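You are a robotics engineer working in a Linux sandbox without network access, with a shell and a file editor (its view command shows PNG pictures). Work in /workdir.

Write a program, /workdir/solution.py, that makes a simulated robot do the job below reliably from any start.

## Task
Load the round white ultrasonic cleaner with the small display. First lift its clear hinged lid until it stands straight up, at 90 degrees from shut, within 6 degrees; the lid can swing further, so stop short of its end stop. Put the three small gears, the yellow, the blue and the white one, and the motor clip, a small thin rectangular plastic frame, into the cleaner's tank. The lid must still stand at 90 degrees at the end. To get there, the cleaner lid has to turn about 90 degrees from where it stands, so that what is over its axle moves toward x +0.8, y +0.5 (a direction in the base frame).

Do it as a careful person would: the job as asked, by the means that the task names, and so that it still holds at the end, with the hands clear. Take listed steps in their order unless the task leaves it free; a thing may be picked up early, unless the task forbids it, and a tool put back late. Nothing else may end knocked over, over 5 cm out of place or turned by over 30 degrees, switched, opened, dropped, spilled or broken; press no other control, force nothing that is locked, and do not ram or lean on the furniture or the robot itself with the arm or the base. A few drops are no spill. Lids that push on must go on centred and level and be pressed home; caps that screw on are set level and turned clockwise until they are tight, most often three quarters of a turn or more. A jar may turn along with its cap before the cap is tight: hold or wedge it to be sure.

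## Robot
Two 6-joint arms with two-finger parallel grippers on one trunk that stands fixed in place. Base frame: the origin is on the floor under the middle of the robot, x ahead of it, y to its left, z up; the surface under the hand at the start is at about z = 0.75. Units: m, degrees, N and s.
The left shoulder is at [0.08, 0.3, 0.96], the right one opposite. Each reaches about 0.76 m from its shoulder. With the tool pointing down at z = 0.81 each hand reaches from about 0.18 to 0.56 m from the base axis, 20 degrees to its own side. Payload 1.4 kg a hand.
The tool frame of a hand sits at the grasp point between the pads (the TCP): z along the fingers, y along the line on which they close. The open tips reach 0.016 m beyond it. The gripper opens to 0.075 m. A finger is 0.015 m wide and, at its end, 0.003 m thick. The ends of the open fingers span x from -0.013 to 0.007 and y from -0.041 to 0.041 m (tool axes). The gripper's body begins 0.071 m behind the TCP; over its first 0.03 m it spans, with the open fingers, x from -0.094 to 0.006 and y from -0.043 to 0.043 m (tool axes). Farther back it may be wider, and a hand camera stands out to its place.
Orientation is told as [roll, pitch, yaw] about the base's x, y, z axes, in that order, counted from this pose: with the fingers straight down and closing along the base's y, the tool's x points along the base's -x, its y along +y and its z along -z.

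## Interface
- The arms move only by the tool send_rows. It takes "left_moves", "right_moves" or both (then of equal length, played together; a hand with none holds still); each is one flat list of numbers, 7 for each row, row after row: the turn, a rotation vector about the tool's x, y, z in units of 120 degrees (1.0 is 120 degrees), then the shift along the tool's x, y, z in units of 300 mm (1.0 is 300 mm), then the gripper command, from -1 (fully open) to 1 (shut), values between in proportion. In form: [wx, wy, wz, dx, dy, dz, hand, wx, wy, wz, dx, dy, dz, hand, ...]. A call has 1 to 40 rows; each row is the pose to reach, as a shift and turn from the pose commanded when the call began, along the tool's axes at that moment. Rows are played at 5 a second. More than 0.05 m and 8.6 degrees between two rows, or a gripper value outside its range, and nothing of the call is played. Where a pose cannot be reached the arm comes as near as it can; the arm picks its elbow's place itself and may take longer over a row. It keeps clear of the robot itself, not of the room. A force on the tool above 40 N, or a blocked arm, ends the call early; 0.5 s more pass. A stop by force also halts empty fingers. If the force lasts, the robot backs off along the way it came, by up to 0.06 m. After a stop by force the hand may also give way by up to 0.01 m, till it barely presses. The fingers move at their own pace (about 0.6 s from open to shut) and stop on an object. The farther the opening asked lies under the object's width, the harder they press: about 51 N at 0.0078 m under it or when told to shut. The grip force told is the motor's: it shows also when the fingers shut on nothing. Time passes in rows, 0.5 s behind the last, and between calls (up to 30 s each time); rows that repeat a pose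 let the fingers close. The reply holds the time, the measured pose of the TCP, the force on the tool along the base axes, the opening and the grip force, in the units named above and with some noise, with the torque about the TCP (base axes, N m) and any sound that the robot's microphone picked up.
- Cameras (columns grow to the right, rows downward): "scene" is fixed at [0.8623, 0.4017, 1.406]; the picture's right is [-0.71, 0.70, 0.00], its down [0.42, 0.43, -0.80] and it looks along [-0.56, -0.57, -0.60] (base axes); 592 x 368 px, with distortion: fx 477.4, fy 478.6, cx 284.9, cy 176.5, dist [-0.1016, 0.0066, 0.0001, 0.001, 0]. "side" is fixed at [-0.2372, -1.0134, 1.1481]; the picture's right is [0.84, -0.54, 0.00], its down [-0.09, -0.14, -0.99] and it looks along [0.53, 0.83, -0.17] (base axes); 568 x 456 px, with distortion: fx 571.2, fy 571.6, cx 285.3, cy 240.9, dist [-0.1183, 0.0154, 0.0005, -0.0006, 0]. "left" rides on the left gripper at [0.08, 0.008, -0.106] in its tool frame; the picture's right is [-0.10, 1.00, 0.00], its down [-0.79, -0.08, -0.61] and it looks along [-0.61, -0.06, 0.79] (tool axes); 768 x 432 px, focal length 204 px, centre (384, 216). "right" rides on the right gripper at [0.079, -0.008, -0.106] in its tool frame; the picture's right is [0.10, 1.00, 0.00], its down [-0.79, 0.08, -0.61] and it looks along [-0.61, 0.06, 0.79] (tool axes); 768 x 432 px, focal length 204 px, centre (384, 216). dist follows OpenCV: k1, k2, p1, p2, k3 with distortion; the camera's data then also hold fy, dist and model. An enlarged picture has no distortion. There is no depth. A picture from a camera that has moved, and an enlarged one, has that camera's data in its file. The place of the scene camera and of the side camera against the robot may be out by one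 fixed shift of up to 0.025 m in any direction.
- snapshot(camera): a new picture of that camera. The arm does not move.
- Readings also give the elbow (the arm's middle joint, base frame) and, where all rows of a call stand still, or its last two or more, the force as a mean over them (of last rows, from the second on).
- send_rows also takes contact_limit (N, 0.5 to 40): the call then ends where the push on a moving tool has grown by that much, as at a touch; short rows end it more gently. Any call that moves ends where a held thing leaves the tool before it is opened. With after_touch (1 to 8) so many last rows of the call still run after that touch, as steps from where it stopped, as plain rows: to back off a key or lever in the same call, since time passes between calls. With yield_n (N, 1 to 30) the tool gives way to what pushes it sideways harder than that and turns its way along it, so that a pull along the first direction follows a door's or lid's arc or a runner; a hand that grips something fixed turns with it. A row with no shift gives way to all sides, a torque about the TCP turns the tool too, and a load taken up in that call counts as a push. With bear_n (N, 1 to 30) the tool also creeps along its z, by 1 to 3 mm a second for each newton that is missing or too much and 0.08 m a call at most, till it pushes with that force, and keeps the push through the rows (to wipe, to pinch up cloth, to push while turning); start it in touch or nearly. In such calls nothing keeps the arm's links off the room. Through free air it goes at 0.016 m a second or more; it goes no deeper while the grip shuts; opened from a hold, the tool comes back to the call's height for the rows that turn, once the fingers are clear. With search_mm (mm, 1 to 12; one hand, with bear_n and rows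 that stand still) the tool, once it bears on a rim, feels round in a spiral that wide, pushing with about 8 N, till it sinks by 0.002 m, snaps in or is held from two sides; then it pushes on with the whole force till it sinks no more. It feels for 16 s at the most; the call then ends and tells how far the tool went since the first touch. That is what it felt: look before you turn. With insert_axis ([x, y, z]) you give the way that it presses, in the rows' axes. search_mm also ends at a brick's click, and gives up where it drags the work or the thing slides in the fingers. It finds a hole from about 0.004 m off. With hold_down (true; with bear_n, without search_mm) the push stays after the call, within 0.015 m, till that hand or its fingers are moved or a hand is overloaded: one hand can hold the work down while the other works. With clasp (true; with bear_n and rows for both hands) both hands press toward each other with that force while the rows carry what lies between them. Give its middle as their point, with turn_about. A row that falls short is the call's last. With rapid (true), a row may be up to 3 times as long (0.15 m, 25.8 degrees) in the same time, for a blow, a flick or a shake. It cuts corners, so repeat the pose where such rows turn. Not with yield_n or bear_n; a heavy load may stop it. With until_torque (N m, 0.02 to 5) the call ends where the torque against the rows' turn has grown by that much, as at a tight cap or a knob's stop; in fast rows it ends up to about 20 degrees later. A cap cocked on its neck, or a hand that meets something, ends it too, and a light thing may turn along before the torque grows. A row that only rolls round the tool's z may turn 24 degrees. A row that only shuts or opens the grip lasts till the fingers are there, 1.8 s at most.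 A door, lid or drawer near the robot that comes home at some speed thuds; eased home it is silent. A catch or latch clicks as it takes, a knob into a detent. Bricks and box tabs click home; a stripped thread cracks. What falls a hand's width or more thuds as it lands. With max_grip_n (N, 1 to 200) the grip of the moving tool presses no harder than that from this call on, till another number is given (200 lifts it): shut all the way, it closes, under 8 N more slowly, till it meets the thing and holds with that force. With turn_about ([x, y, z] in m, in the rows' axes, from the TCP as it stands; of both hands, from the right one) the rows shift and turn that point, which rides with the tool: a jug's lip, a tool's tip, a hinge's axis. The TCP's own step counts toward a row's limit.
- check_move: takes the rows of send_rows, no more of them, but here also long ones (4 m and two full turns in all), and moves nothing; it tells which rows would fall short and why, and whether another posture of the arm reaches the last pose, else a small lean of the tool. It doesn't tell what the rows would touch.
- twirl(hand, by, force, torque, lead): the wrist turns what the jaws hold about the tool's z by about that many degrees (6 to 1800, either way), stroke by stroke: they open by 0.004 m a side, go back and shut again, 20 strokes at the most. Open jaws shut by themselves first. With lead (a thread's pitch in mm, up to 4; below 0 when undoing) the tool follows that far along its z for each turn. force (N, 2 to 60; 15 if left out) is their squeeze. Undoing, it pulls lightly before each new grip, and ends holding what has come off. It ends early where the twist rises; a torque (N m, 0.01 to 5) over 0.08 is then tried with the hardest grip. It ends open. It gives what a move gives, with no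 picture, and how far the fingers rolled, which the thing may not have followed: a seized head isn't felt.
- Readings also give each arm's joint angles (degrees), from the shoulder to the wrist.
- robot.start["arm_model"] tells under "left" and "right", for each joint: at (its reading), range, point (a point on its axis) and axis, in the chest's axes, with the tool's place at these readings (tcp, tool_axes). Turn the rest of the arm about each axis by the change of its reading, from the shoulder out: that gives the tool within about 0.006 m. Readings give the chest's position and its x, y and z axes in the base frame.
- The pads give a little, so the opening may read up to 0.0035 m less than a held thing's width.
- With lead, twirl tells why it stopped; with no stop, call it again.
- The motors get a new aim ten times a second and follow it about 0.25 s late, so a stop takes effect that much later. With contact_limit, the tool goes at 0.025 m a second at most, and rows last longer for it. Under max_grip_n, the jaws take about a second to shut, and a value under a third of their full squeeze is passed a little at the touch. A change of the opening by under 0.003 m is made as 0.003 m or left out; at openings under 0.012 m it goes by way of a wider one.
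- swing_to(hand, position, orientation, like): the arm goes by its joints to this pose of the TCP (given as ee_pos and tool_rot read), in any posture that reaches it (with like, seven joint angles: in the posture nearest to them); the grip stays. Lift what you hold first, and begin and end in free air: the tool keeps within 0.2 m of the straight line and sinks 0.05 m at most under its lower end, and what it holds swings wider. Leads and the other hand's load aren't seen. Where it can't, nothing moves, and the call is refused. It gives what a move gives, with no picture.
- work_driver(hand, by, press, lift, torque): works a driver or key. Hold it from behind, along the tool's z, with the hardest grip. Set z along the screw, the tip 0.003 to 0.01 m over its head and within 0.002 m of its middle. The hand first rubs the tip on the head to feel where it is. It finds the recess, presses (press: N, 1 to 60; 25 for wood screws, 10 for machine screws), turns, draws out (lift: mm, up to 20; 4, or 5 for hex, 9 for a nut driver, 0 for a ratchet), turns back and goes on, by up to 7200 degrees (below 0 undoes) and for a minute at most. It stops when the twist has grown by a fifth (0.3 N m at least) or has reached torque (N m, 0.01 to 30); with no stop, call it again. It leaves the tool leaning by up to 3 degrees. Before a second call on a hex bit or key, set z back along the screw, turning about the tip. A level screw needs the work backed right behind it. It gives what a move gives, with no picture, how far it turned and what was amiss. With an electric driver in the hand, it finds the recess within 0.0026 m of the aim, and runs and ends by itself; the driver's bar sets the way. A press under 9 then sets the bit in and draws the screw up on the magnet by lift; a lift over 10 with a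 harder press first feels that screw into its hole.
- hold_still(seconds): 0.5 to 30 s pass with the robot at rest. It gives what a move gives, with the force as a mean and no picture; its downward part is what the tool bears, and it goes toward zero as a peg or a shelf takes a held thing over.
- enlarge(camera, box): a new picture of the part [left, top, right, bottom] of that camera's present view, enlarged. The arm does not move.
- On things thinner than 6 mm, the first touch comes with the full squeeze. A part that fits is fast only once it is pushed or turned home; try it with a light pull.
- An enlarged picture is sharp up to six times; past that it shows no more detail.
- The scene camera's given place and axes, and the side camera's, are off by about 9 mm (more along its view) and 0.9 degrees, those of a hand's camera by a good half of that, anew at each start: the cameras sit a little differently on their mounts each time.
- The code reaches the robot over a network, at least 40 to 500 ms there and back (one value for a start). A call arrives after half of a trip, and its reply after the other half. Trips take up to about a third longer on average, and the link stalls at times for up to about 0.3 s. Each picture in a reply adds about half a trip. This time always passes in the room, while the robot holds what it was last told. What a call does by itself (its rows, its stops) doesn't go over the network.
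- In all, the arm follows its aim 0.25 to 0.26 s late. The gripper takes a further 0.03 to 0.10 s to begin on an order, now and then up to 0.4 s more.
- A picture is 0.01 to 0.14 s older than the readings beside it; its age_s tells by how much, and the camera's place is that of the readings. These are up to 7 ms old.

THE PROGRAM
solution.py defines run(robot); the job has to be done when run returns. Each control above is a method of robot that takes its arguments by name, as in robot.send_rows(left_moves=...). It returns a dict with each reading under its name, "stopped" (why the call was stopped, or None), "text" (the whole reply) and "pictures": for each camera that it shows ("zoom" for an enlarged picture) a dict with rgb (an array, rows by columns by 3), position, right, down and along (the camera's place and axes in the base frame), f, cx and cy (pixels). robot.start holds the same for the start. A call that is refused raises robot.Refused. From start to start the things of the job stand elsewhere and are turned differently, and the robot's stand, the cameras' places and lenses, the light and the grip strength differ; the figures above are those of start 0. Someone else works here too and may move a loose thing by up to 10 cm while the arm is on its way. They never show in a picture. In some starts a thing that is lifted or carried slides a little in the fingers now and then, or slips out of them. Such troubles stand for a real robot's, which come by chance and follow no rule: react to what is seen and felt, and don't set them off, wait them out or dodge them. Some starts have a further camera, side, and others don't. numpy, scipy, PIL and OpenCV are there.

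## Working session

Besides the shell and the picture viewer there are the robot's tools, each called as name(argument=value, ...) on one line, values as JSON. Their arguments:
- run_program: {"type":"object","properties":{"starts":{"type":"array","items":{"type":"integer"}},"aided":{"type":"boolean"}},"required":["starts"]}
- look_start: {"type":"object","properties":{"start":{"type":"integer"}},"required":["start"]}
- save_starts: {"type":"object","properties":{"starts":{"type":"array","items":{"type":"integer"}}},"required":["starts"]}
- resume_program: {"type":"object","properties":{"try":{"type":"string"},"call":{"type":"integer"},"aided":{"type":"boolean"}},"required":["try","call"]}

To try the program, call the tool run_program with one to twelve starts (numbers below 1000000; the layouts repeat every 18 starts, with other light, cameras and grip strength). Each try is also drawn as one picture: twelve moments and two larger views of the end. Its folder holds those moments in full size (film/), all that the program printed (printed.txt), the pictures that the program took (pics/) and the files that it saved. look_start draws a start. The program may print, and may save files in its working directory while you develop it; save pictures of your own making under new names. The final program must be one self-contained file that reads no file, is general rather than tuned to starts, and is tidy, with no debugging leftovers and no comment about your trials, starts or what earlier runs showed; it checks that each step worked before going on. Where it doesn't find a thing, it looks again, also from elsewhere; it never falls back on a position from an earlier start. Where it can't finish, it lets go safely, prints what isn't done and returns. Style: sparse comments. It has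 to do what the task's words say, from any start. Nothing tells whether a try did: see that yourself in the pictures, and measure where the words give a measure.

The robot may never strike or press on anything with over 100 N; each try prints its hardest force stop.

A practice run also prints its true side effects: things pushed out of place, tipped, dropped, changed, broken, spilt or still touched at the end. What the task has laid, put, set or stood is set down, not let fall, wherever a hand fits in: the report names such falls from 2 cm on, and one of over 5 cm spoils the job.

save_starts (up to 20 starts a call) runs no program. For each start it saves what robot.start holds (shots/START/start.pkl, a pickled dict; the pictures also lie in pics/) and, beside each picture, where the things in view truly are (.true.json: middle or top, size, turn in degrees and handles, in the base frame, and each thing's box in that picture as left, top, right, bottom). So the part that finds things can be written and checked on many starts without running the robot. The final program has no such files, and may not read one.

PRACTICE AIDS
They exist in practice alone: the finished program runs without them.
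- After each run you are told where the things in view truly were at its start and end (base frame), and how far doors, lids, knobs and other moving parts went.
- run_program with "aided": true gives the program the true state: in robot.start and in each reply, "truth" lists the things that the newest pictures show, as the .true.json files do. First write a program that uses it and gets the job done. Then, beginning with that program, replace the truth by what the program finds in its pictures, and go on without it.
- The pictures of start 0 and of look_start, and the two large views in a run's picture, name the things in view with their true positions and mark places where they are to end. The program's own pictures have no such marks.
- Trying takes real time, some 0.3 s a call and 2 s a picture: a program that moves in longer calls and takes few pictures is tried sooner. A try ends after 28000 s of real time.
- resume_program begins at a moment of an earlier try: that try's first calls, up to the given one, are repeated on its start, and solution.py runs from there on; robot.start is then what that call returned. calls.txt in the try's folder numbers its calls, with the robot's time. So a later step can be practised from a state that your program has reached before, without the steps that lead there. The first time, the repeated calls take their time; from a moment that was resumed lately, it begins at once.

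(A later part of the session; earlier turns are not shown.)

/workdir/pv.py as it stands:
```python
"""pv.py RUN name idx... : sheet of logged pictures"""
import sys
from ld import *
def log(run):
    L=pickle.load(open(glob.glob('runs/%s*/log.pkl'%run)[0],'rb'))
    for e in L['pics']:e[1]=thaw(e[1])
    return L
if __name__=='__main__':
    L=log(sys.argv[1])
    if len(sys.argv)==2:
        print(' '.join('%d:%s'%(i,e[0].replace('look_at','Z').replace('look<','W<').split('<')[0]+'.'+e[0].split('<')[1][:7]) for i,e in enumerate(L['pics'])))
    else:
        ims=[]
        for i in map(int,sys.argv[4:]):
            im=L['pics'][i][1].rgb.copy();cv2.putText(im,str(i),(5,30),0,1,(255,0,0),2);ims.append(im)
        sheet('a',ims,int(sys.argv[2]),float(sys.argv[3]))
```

run_program(starts=[2,12,5], aided=true)

```text
start 2: the program ran to its end; ended at 367 s after 157 calls; force stops 0; side effects: none; picture: runs/010_start2/film.png
truly, at the start (base frame, m): cleaner lid middle [0.482, 0.053, 0.842], turned to -0.0 degrees (shut 0.0, open 105.0); spur gear middle [0.549, -0.083, 0.753], turned 107.0 degrees; ultrasonic cleaner middle [0.465, 0.054, 0.794], turned -93.0 degrees; spur gear middle [0.551, -0.254, 0.753], turned -43.0 degrees; spur gear middle [0.45, -0.127, 0.753], turned -55.0 degrees; motor clip middle [0.292, -0.169, 0.753], turned 18.0 degrees; running chassis front left wheel middle [0.48, -0.292, 0.79], turned to 0.0 degrees (shut 0.0, open 360.0); sponge middle [0.371, -0.279, 0.762]; running chassis middle [0.527, -0.321, 0.791], turned 25.0 degrees; running chassis front right wheel middle [0.534, -0.267, 0.79], turned to 0.0 degrees (shut 0.0, open 360.0); running chassis rear left wheel middle [0.52, -0.377, 0.79],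 turned to 0.0 degrees (shut 0.0, open 360.0); running chassis drive gear middle [0.537, -0.342, 0.791], turned to 0.0 degrees (shut 0.0, open 360.0); pit stand middle [0.527, -0.322, 0.765], turned 25.0 degrees; running chassis rear right wheel middle [0.574, -0.352, 0.79], turned to 0.0 degrees (shut 0.0, open 360.0); ultrasonic cleaner plug middle [0.583, 0.159, 0.793], turned -45.0 degrees; ultrasonic cleaner cord middle [0.557, 0.097, 0.775]
truly, at the end (base frame, m): cleaner lid middle [0.552, 0.049, 0.91], turned to 90.0 degrees (shut 0.0, open 105.0); spur gear middle [0.491, 0.066, 0.787], turned 155.0 degrees; ultrasonic cleaner middle [0.465, 0.054, 0.794], turned -93.0 degrees; spur gear middle [0.551, -0.254, 0.753], turned -43.0 degrees; spur gear middle [0.509, 0.051, 0.787], turned 32.0 degrees; motor clip middle [0.507, 0.052, 0.789], turned -13.0 degrees; running chassis front left wheel middle [0.48, -0.292, 0.79], turned to 0.0 degrees (shut 0.0, open 360.0); sponge middle [0.371, -0.279, 0.762]; running chassis middle [0.527, -0.321, 0.791], turned 25.0 degrees; running chassis front right wheel middle [0.534, -0.267, 0.79], turned to 0.0 degrees (shut 0.0, open 360.0); running chassis rear left wheel middle [0.52, -0.377, 0.79], turned to 0.0 degrees (shut 0.0, open 360.0); running chassis drive gear middle [0.537, -0.342, 0.791], turned to 0.0 degrees (shut 0.0, open 360.0); pit stand middle [0.527, -0.322, 0.765], turned 25.0 degrees; running chassis rear right wheel middle [0.574, -0.352, 0.79], turned to 0.0 degrees (shut 0.0, open 360.0); ultrasonic cleaner plug middle [0.583, 0.159, 0.793], turned -45.0 degrees; ultrasonic cleaner cord middle [0.557, 0.097, 0.775]
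truly, parts that move: cleaner lid turns from 0 (shut) to 105 (open) degrees: -0 at the start, -0 to 90 on the way, 90 at the end; running chassis front left wheel turns from 0 (shut) to 360 (open) degrees: 0 at the start, 0 to 0 on the way, 0 at the end; running chassis front right wheel turns from 0 (shut) to 360 (open) degrees: 0 at the start, 0 to 0 on the way, 0 at the end; running chassis rear left wheel turns from 0 (shut) to 360 (open) degrees: 0 at the start, 0 to 0 on the way, 0 at the end; running chassis drive gear turns from 0 (shut) to 360 (open) degrees: 0 at the start, 0 to 0 on the way, 0 at the end; running chassis rear right wheel turns from 0 (shut) to 360 (open) degrees: 0 at the start, 0 to 0 on the way, 0 at the end; car power switch slides from 0 (shut) to 8 (open) mm: 0 at the start, 0 to 0 on the way, 0 at the end; running chassis pinion gear turns from 0 (shut) to 360 (open) degrees: 0 at the start, 0 to 0 on the way, 0 at the end
clock 367 cpu 133 pics 73 ['LID kin 89.7 seen 0.0 true 90.0', 'TROUBLE the blue gear has been moved pick<load<_run_code', 'TROUBLE the blue gear has been moved pick<load<_run_code', 'TROUBLE the blue gear has been moved pick<load<_run_code', 'LID kin 89.7 seen 0.0 true 90.0']

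start 12: the program ran to its end; ended at 365 s after 156 calls; force stops 0; side effects: none; picture: runs/010_start12/film.png
truly, at the start (base frame, m): cleaner lid middle [0.49, 0.003, 0.842], turned to -0.0 degrees (shut 0.0, open 105.0); spur gear middle [0.629, -0.261, 0.753], turned 53.0 degrees; ultrasonic cleaner middle [0.483, -0.014, 0.794], turned -23.0 degrees; spur gear middle [0.532, -0.144, 0.753], turned 23.0 degrees; spur gear middle [0.746, -0.22, 0.753], turned 1.0 degrees; motor clip middle [0.437, -0.202, 0.753], turned 82.0 degrees; sponge middle [0.407, -0.315, 0.762]; running chassis front left wheel middle [0.515, -0.327, 0.79], turned to 0.0 degrees (shut 0.0, open 360.0); car power switch middle [0.538, -0.35, 0.8], slid to 0.0 (shut 0.0, open 0.008); running chassis middle [0.562, -0.357, 0.791], turned 25.0 degrees; running chassis front right wheel middle [0.569, -0.302, 0.79], turned to 0.0 degrees (shut 0.0, open 360.0); running chassis drive gear middle [0.573, -0.377, 0.791], turned to 0.0 degrees (shut 0.0, open 360.0); pit stand middle [0.562, -0.357, 0.765], turned 25.0 degrees; running chassis rear left wheel middle [0.555, -0.412, 0.79], turned to 0.0 degrees (shut 0.0, open 360.0); running chassis rear right wheel middle [0.609, -0.387, 0.79], turned to 0.0 degrees (shut 0.0, open 360.0); cleaner start button middle [0.48, -0.084, 0.786], slid to -0.0 (shut 0.0, open 0.002)
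truly, at the end (base frame, m): cleaner lid middle [0.518, 0.069, 0.91], turned to 92.1 degrees (shut 0.0, open 105.0); spur gear middle [0.509, 0.024, 0.787], turned 46.0 degrees; ultrasonic cleaner middle [0.483, -0.014, 0.794], turned -23.0 degrees; spur gear middle [0.494, 0.026, 0.789], turned -25.0 degrees; spur gear middle [0.505, 0.007, 0.787], turned -14.0 degrees; motor clip middle [0.483, 0.02, 0.79], turned 73.0 degrees; sponge middle [0.407, -0.315, 0.762]; running chassis front left wheel middle [0.515, -0.327, 0.79], turned to 0.0 degrees (shut 0.0, open 360.0); car power switch middle [0.538, -0.35, 0.8], slid to 0.0 (shut 0.0, open 0.008); running chassis middle [0.562, -0.357, 0.791], turned 25.0 degrees; running chassis front right wheel middle [0.569, -0.302, 0.79], turned to 0.0 degrees (shut 0.0, open 360.0); running chassis drive gear middle [0.573, -0.377, 0.791], turned to 0.0 degrees (shut 0.0, open 360.0); pit stand middle [0.562, -0.357, 0.765], turned 25.0 degrees; running chassis rear left wheel middle [0.555, -0.412, 0.79], turned to 0.0 degrees (shut 0.0, open 360.0); running chassis rear right wheel middle [0.609, -0.387, 0.79], turned to 0.0 degrees (shut 0.0, open 360.0); cleaner start button middle [0.479, -0.084, 0.786], slid to -0.0 (shut 0.0, open 0.002)
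truly, parts that move: cleaner lid turns from 0 (shut) to 105 (open) degrees: -0 at the start, -0 to 92.1 on the way, 92.1 at the end; running chassis front left wheel turns from 0 (shut) to 360 (open) degrees: 0 at the start, 0 to 0 on the way, 0 at the end; car power switch slides from 0 (shut) to 8 (open) mm: 0 at the start, 0 to 0 on the way, 0 at the end; running chassis front right wheel turns from 0 (shut) to 360 (open) degrees: 0 at the start, 0 to 0 on the way, 0 at the end; running chassis drive gear turns from 0 (shut) to 360 (open) degrees: 0 at the start, 0 to 0 on the way, 0 at the end; running chassis rear left wheel turns from 0 (shut) to 360 (open) degrees: 0 at the start, 0 to 0 on the way, 0 at the end; running chassis rear right wheel turns from 0 (shut) to 360 (open) degrees: 0 at the start, 0 to 0 on the way, 0 at the end; cleaner start button slides from 0 (shut) to 2 (open) mm: -0 at the start, -0 to -0 on the way, -0 at the end
clock 364 cpu 118 pics 68 ['LID kin 90.1 seen 0.0 true 89.6', 'LID kin 90.1 seen 90.5 true 92.1']

start 5: the program ran to its end; ended at 475 s after 203 calls; force stops 1, the hardest at 40 N; side effects: none; picture: runs/010_start5/film.png
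truly, at the start (base frame, m): cleaner lid middle [0.493, 0.081, 0.842], turned to -0.0 degrees (shut 0.0, open 105.0); spur gear middle [0.543, -0.13, 0.753], turned -110.0 degrees; ultrasonic cleaner middle [0.501, 0.066, 0.794], turned 25.0 degrees; spur gear middle [0.482, -0.253, 0.753], turned -67.0 degrees; spur gear middle [0.546, -0.197, 0.753], turned 158.0 degrees; motor clip middle [0.349, -0.147, 0.753], turned -179.0 degrees; running chassis front left wheel middle [0.48, -0.292, 0.79], turned to 0.0 degrees (shut 0.0, open 360.0); sponge middle [0.371, -0.279, 0.762]; car power switch middle [0.502, -0.314, 0.8], slid to 0.0 (shut 0.0, open 0.008); running chassis middle [0.527, -0.321, 0.791], turned 25.0 degrees; running chassis front right wheel middle [0.534, -0.267, 0.79], turned to 0.0 degrees (shut 0.0, open 360.0); running chassis pinion gear middle [0.53, -0.355, 0.79], turned to 0.0 degrees (shut 0.0, open 360.0); running chassis rear left wheel middle [0.52, -0.377, 0.79], turned to 0.0 degrees (shut 0.0, open 360.0); running chassis drive gear middle [0.537, -0.342, 0.791], turned to 0.0 degrees (shut 0.0, open 360.0); pit stand middle [0.527, -0.322, 0.765], turned 25.0 degrees; running chassis rear right wheel middle [0.574, -0.352, 0.79], turned to 0.0 degrees (shut 0.0, open 360.0)
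truly, at the end (base frame, m): cleaner lid middle [0.466, 0.146, 0.91], turned to 89.5 degrees (shut 0.0, open 105.0); spur gear middle [0.519, -0.055, 0.753], turned -104.0 degrees; ultrasonic cleaner middle [0.5, 0.065, 0.794], turned 23.0 degrees; spur gear middle [0.509, 0.083, 0.787], turned 6.0 degrees; spur gear middle [0.506, 0.1, 0.787], turned 147.0 degrees; motor clip middle [0.504, 0.08, 0.789], turned 131.0 degrees; sponge middle [0.371, -0.279, 0.762]; running chassis front left wheel middle [0.48, -0.292, 0.79], turned to 0.0 degrees (shut 0.0, open 360.0); car power switch middle [0.502, -0.314, 0.8], slid to 0.0 (shut 0.0, open 0.008); running chassis middle [0.527, -0.321, 0.791], turned 25.0 degrees; running chassis front right wheel middle [0.534, -0.267, 0.79], turned to 0.0 degrees (shut 0.0, open 360.0); running chassis rear left wheel middle [0.52, -0.377, 0.79], turned to 0.0 degrees (shut 0.0, open 360.0); running chassis drive gear middle [0.537, -0.342, 0.791], turned to 0.0 degrees (shut 0.0, open 360.0); pit stand middle [0.527, -0.322, 0.765], turned 25.0 degrees; running chassis rear right wheel middle [0.574, -0.352, 0.79], turned to 0.0 degrees (shut 0.0, open 360.0); ultrasonic cleaner cord middle [0.512, 0.147, 0.782]
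truly, parts that move: cleaner lid turns from 0 (shut) to 105 (open) degrees: -0 at the start, -0 to 89.5 on the way, 89.5 at the end; running chassis front left wheel turns from 0 (shut) to 360 (open) degrees: 0 at the start, 0 to 0 on the way, 0 at the end; car power switch slides from 0 (shut) to 8 (open) mm: 0 at the start, 0 to 0 on the way, 0 at the end; running chassis front right wheel turns from 0 (shut) to 360 (open) degrees: 0 at the start, 0 to 0 on the way, 0 at the end; running chassis pinion gear turns from 0 (shut) to 360 (open) degrees: 0 at the start, 0 to 0 on the way, 0 at the end; running chassis rear left wheel turns from 0 (shut) to 360 (open) degrees: 0 at the start, 0 to 0 on the way, 0 at the end; running chassis drive gear turns from 0 (shut) to 360 (open) degrees: 0 at the start, 0 to 0 on the way, 0 at the end; running chassis rear right wheel turns from 0 (shut) to 360 (open) degrees: 0 at the start, 0 to 0 on the way, 0 at the end
clock 474 cpu 157 pics 91 ['LID kin 89.7 seen 0.0 true 89.5', 'TROUBLE the yellow gear has been moved pick<load<_run_code', 'TROUBLE the fingers missed the yellow gear pick<load<_run_code', '  STOP stopped in row 1 (right hand): the force on the tool passed its limit at 40 N (the ', 'TROUBLE the arm was stopped: stopped in row 1 (right hand): the force on the tool passed i', 'TROUBLE the blue gear has been moved pick<load<_run_code', 'TROUBLE the blue gear has been moved pick<load<_run_code', 'LID kin 89.7 seen 0.5 true 89.5']
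```

```bash
cd /workdir; grep -v 'withdraw\|drift' runs/010_start5/trace.txt | cut -c1-260 | head -64; echo; grep 'locate\|plan_g\|lidv\|shift meas' runs/010_start2/trace.txt | cut -c1-130
```

```text
survey right [8, 8, 7, 8, 8, 8, 8, 6, 7] tips 2
 fit 40.623728838336426 [492.3  77.5 837.7] [ -0.2  -0.5 293.8]
 fit 39.75870722526142 [492.2  77.  837.8] [ -0.4  -0.7 293.4]
   shift <genexpr><fi [ 0.3  0.6 -0.7]
 lidplan right 12.6 [ 0.  0. 50.  8. 90.  0. 70.  8.]
   shift cleaner_shif [-0.7  0.3 -0.3]
   go close_in<swing_lid<open_lid miss [2.2 2.9 5.8] F [1.5, 0.2, 0.3] w43.9 t63
   go close_in<swing_lid<open_lid miss [ 1.6 -0.9  1.2] F [-7.5, -1.6, -0.4] w43.9 t65
   go close_in<swing_lid<open_lid miss [-0.6  1.4  0.4] F [0.7, 0.5, 1.0] w43.9 t66
   go close_in<swing_lid<open_lid miss [ 1.4 -3.   2. ] F [5.2, 2.2, -0.6] w43.9 t68
   go close_in<swing_lid<open_lid miss [-0.8  1.7 -2.5] F [-0.4, 0.0, 1.5] w43.9 t70
   go close_in<swing_lid<open_lid miss [ 2.6 -2.3  5.1] F [1.4, 0.9, -2.8] w43.9 t71
   go close_in<swing_lid<open_lid miss [-0.2  2.4  0.3] F [1.8, -0.6, 0.7] w43.9 t73
   jaws 0.0 -> 29.9 3.0 N
   jaws 44.0 -> 44.3 0.0 N
   via 1
   shift measure_lid< [-1.4 -2.5  0.1]
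   lidview#15 11.5 score 11.7 rival 10.9 [ 6.  -7.4 27.6]
   shift measure_lid< [ 0.1 -0.4 -1.1]
   lidview#17 0.0 score 16.5 rival 13.9 [-11.5 -12.4  24.9]
   shift measure_lid< [-0.6  0.5 -1. ]
   lidview#19 5.0 score 11.0 rival 8.7 [  7.2 -19.5  16.4]
LID kin 89.7 seen 0.0 true 89.5
  locate#21 yellow gear 1.10 [ 540.1 -135.6] off [ 0.2 -1.3] links 7 el 70 z750
  plan_grasp right cost 0.1 gap 11 open 34 y-5 t10 l0
   go pick<load<_run_code miss [ 0.5 -0.8  0.6] F [0.7, 0.7, 1.2] w34.6 t126
  locate#23 yellow gear 0.01 [ 535.8 -135.6] off [-4.2  0. ] links 7 el 56 z750
TROUBLE the yellow gear has been moved pick<load<_run_code
  locate#25 yellow gear 1.02 [522.5 -55.8] off [ 1.2 -1. ] links 7 el 69 z750
  plan_grasp right cost 1.8 gap 6 open 26 y40 t45 l-0
   via 1
  locate#27 yellow gear 0.81 [522.5 -55.8] off [0. 0.] links 7 el 37 z750
   go close_in<pick<load miss [ 1.2  1.2 -5.6] F [-6.1, -4.3, 5.7] w27.4 t147
   jaws 0.0 -> 0.0 41.4 N
TROUBLE the fingers missed the yellow gear pick<load<_run_code
   jaws 26.0 -> 25.9 0.1 N
   via 1
  locate#29 yellow gear 1.00 [517.4 -60.3] off [-4.2 -5. ] links 7 el 74 z750
  plan_grasp right cost 1.5 gap 8 open 26 y40 t40 l-0
   go pick<load<_run_code miss [3.7 1.8 5.4] F [1.6, 0.3, 0.9] w25.9 t170
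  locate#31 yellow gear 0.88 [517.2 -60. ] off [-0.2  0.3] links 7 el 39 z750
   go close_in<pick<load miss [ 2.3  2.7 -5.9] F [-8.3, -5.1, 7.3] w25.9 t176
   go close_in<pick<load miss [ 1.2 -0.2  1.3] F [3.9, 1.6, -2.0] w25.9 t177
   go close_in<pick<load miss [ 3.   2.6 -5.9] F [-9.2, -5.4, 5.9] w25.9 t179
  STOP stopped in row 1 (right hand): the force on the tool passed its limit at 40 N (the readings are from after the stop); the commanded pose is now the measured one clock: 180.1
left_ee_pos: [0.3938, 0.2983, 0.8908]
left_tool_rot: [-0.1, 0.7, -0.7]
left_ft_force: [-0.1, -0.7, 0.1]
left_mean force: [0.17, -0.09, -0.51]
left_wrist_torque: [0.0, -0.01, 0.03]
left_grip_width: 0.0749
left_grip_force: 0.0
left_joint angles: [0.3, 26.4, 0.0, 92.6, 61.7, 89.9, -0.4]
le
TROUBLE the arm was stopped: stopped in row 1 (right hand): the force on the tool passed its limit at 40 N (the readings are from after the stop); the commanded pose is now the measured one send<set_jaws<pick
   jaws 26.0 -> 25.9 0.0 N
   via 1
  locate#33 blue gear 0.68 [ 478.7 -257.6] off [ 0.2 -2. ] links 7 el 73 z750
  plan_grasp right cost 2.1 gap 3 open 32 y120 t-0 l0
  locate#35 blue gear 0.43 [ 479.  -257.4] off [0.2 0.2] links 7 el 73 z750
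  plan_grasp right cost 1.5 gap 5 open 32 y120 t-0 l0
   go pick<load<_run_code miss [ 1.6 -0.1 -0.1] F [-1.0, 0.4, 1.8] w32.0 t211
  locate#37 blue gear 0.24 [ 478.5 -257.4] off [-0.2  0.2] links 7 el 65 z750
TROUBLE the blue gear has been moved pick<load<_run_code

   shift measure_lid< [-0.3 -0.2 -0.1]
   lidview#15 5.0 score 14.8 rival 12.6 [ 7.8  4.9 27.7]
   shift measure_lid< [-0.5 -0.9 -0.3]
   lidview#17 89.0 score 10.9 rival 8.3 [ 7.9 19.4 19.4]
   shift measure_lid< [-0.3 -0.1 -0.5]
   lidview#19 5.0 score 15.6 rival 14.5 [ 8.9 -0.2 30. ]
  locate#21 yellow gear 1.09 [548.9 -84.2] off [1. 0.] links 7 el 74 z750
  plan_grasp right cost 0.8 gap 7 open 34 y24 t35 l-0
  locate#23 yellow gear 0.99 [549.2 -84.2] off [0.2 0. ] links 7 el 39 z750
  locate#26 yellow gear 0.52 [491.6  64.9] off [ 8.7 13.7] links 7 el 81 z780
  locate#28 blue gear 0.70 [ 551.1 -254.1] off [ 0.  -1.5] links 7 el 78 z750
  plan_grasp right cost 0.6 gap 6 open 32 y29 t10 l-0
  locate#30 blue gear 0.27 [ 539.9 -258.6] off [-11.2  -4.5] links 7 el 55 z750
  locate#32 blue gear 0.65 [ 551.  -253.9] off [-0.5 -1. ] links 7 el 88 z750
  plan_grasp right cost 0.3 gap 7 open 32 y35 t10 l0
  locate#34 blue gear 0.16 [ 552.8 -244.9] off [1.8 9. ] links 7 el 54 z750
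  locate#38 blue gear 0.10 [ 559.8 -351.1] off [-10.2  10.7] links 7 el 77 z750
  locate#40 blue gear 0.23 [ 516.1 -259.1] off [-11.2   6. ] links 7 el 69 z750
  locate#42 blue gear 0.19 [ 578.1 -340.4] off [-5.8  9.2] links 7 el 75 z750
  locate#44 blue gear 0.06 [ 479.8 -268.6] off [11.   9.7] links 7 el 65 z750
  locate#46 blue gear 0.68 [ 551.2 -254. ] off [-0.5 -0.2] links 7 el 81 z750
  plan_grasp right cost 0.3 gap 7 open 32 y35 t10 l-0
  locate#48 blue gear 0.17 [ 559.4 -241.8] off [ 8.2 12.3] links 7 el 55 z750
  locate#50 white gear 1.13 [ 451.1 -127.5] off [0.2 0. ] links 7 el 69 z750
  plan_grasp right cost 0.1 gap 41 open 33 y24 t10 l0
  locate#52 white gear 1.03 [ 451.1 -127.2] off [0.  0.3] links 7 el 55 z750
  locate#55 white gear 0.53 [510.8  51.2] off [28.  0.] links 7 el 76 z780
  locate#57 motor clip 1.78 [ 292.7 -166.5] off [0.5 0. ] links 7 el 86 z750
  plan_grasp right cost 0.4 gap 13 open 48 y108 t10 l-0
  locate#59 motor clip 2.16 [ 293.2 -166.5] off [0.5 0. ] links 7 el 54 z750
  locate#62 motor clip 1.19 [510.3  56.2] off [27.5  5. ] links 7 el 69 z780
  locate#64 yellow gear 0.48 [492.6  65.7] off [ 9.7 14.5] links 7 el 74 z780
  locate#64 blue gear 0.23 [521.6  39.4] off [ 38.8 -11.7] links 7 el 74 z780
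  locate#64 white gear 0.81 [511.3  50.9] off [28.5 -0.3] links 7 el 74 z780
  locate#64 motor clip 0.78 [510.3  55.2] off [27.5  4. ] links 7 el 74 z780
  locate#66 yellow gear 0.33 [491.6  66.4] off [ 8.7 15.2] links 7 el 70 z780
  locate#66 blue gear 0.27 [495.3  53.7] off [12.5  2.5] links 7 el 70 z780
  locate#66 white gear 0.56 [510.1  51.7] off [27.3  0.5] links 7 el 70 z780
  locate#66 motor clip 1.03 [509.8  55.7] off [27.   4.5] links 7 el 70 z780
   shift measure_lid< [-0.6 -0.6 -0.1]
   lidview#68 2.5 score 13.9 rival 12.1 [ 3.4  4.2 29.6]
   shift measure_lid< [-0.5 -0.6  0.3]
   lidview#70 90.0 score 13.2 rival 9.7 [ 6.2 17.6 21.6]
   shift measure_lid< [-0.3 -0.7  0.4]
   lidview#72 0.0 score 12.1 rival 11.5 [-9.2 14.6 25.6]
```

```bash
cd /workdir; sed -n 1,200p runs/010_start5/calls.txt | cut -c1-170 | sed -n '52,84p'; grep 'close_in<pick\|jaws 0.0\|plan_g' runs/010_start12/trace.txt | cut -c1-120;  python3 pv.py 010_start5 3 0.55 25 27 29 31 35 37; cp v/a.png v/b.png; python3 pv.py 010_start2 3 0.55 28 30 34 15 17 66; python3 -c "
import cv2,numpy as np;cv2.imwrite('v/a.png',np.vstack([cv2.imread('v/b.png'),cv2.imread('v/a.png')]))"
```

```text
52 127.8 s enlarge
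53 129.7 s send_rows
54 132.9 s send_rows
55 132.9 s enlarge
56 134.8 s enlarge
57 141.2 s send_rows
58 141.3 s enlarge
59 143.2 s enlarge
60 147.4 s send_rows
61 150.8 s send_rows
62 152.4 s send_rows
63 154.8 s send_rows
64 159.6 s send_rows
65 159.7 s enlarge
66 162.3 s enlarge
67 167.9 s send_rows
68 169.6 s send_rows
69 169.7 s enlarge
70 171.9 s enlarge
71 175.6 s send_rows
72 177.2 s send_rows
73 179.1 s send_rows
74 180.1 s send_rows
75 181.7 s send_rows
76 184.1 s send_rows
77 184.9 s swing_to
78 188.5 s send_rows
79 188.6 s enlarge
80 190.4 s enlarge
81 197.5 s send_rows
82 197.6 s enlarge
83 199.4 s enlarge
84 209.1 s send_rows
   jaws 0.0 -> 25.8 6.2 N
  plan_grasp right cost 0.4 gap 15 open 34 y4 t25 l0
   go close_in<pick<load miss [ 0.9 -1.2 -5.8] F [-7.4, 0.1, 3.2] w33.8 t123
   jaws 0.0 -> 16.7 13.4 N
  plan_grasp right cost 0.1 gap 11 open 32 y24 t10 l0
   go close_in<pick<load miss [ 1.3  1.5 -5.5] F [-6.0, -3.7, 2.5] w31.5 t167
   jaws 0.0 -> 14.4 12.5 N
  plan_grasp right cost 5.1 gap -1 open 33 y7 t55 l0
  plan_grasp left None
  plan_grasp right cost 5.1 gap -1 open 33 y7 t55 l0
  plan_grasp left None
  plan_grasp right cost 5.1 gap -1 open 33 y7 t55 l0
  plan_grasp left None
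   go close_in<pick<load miss [-2.7  0.3 -6.3] F [-1.3, -0.4, 1.8] w33.4 t231
   go close_in<pick<load miss [2.3 1.2 8.4] F [2.2, 0.9, -1.5] w33.4 t233
   go close_in<pick<load miss [-1.4  0.6 -4.9] F [-6.3, -0.6, 1.9] w33.4 t234
   jaws 0.0 -> 15.6 13.1 N
  plan_grasp right cost 0.1 gap 36 open 49 y-9 t10 l-0
   go close_in<pick<load miss [ 2.4 -2.1 -5.7] F [-4.2, -0.5, 5.9] w48.6 t296
   go close_in<pick<load miss [-1.4 -0.4  0.7] F [-0.3, 0.9, -1.4] w48.6 t298
   go close_in<pick<load miss [ 1.9  0.7 -5.5] F [-0.2, -0.6, 4.5] w48.3 t300
   jaws 0.0 -> 31.5 12.1 N
```

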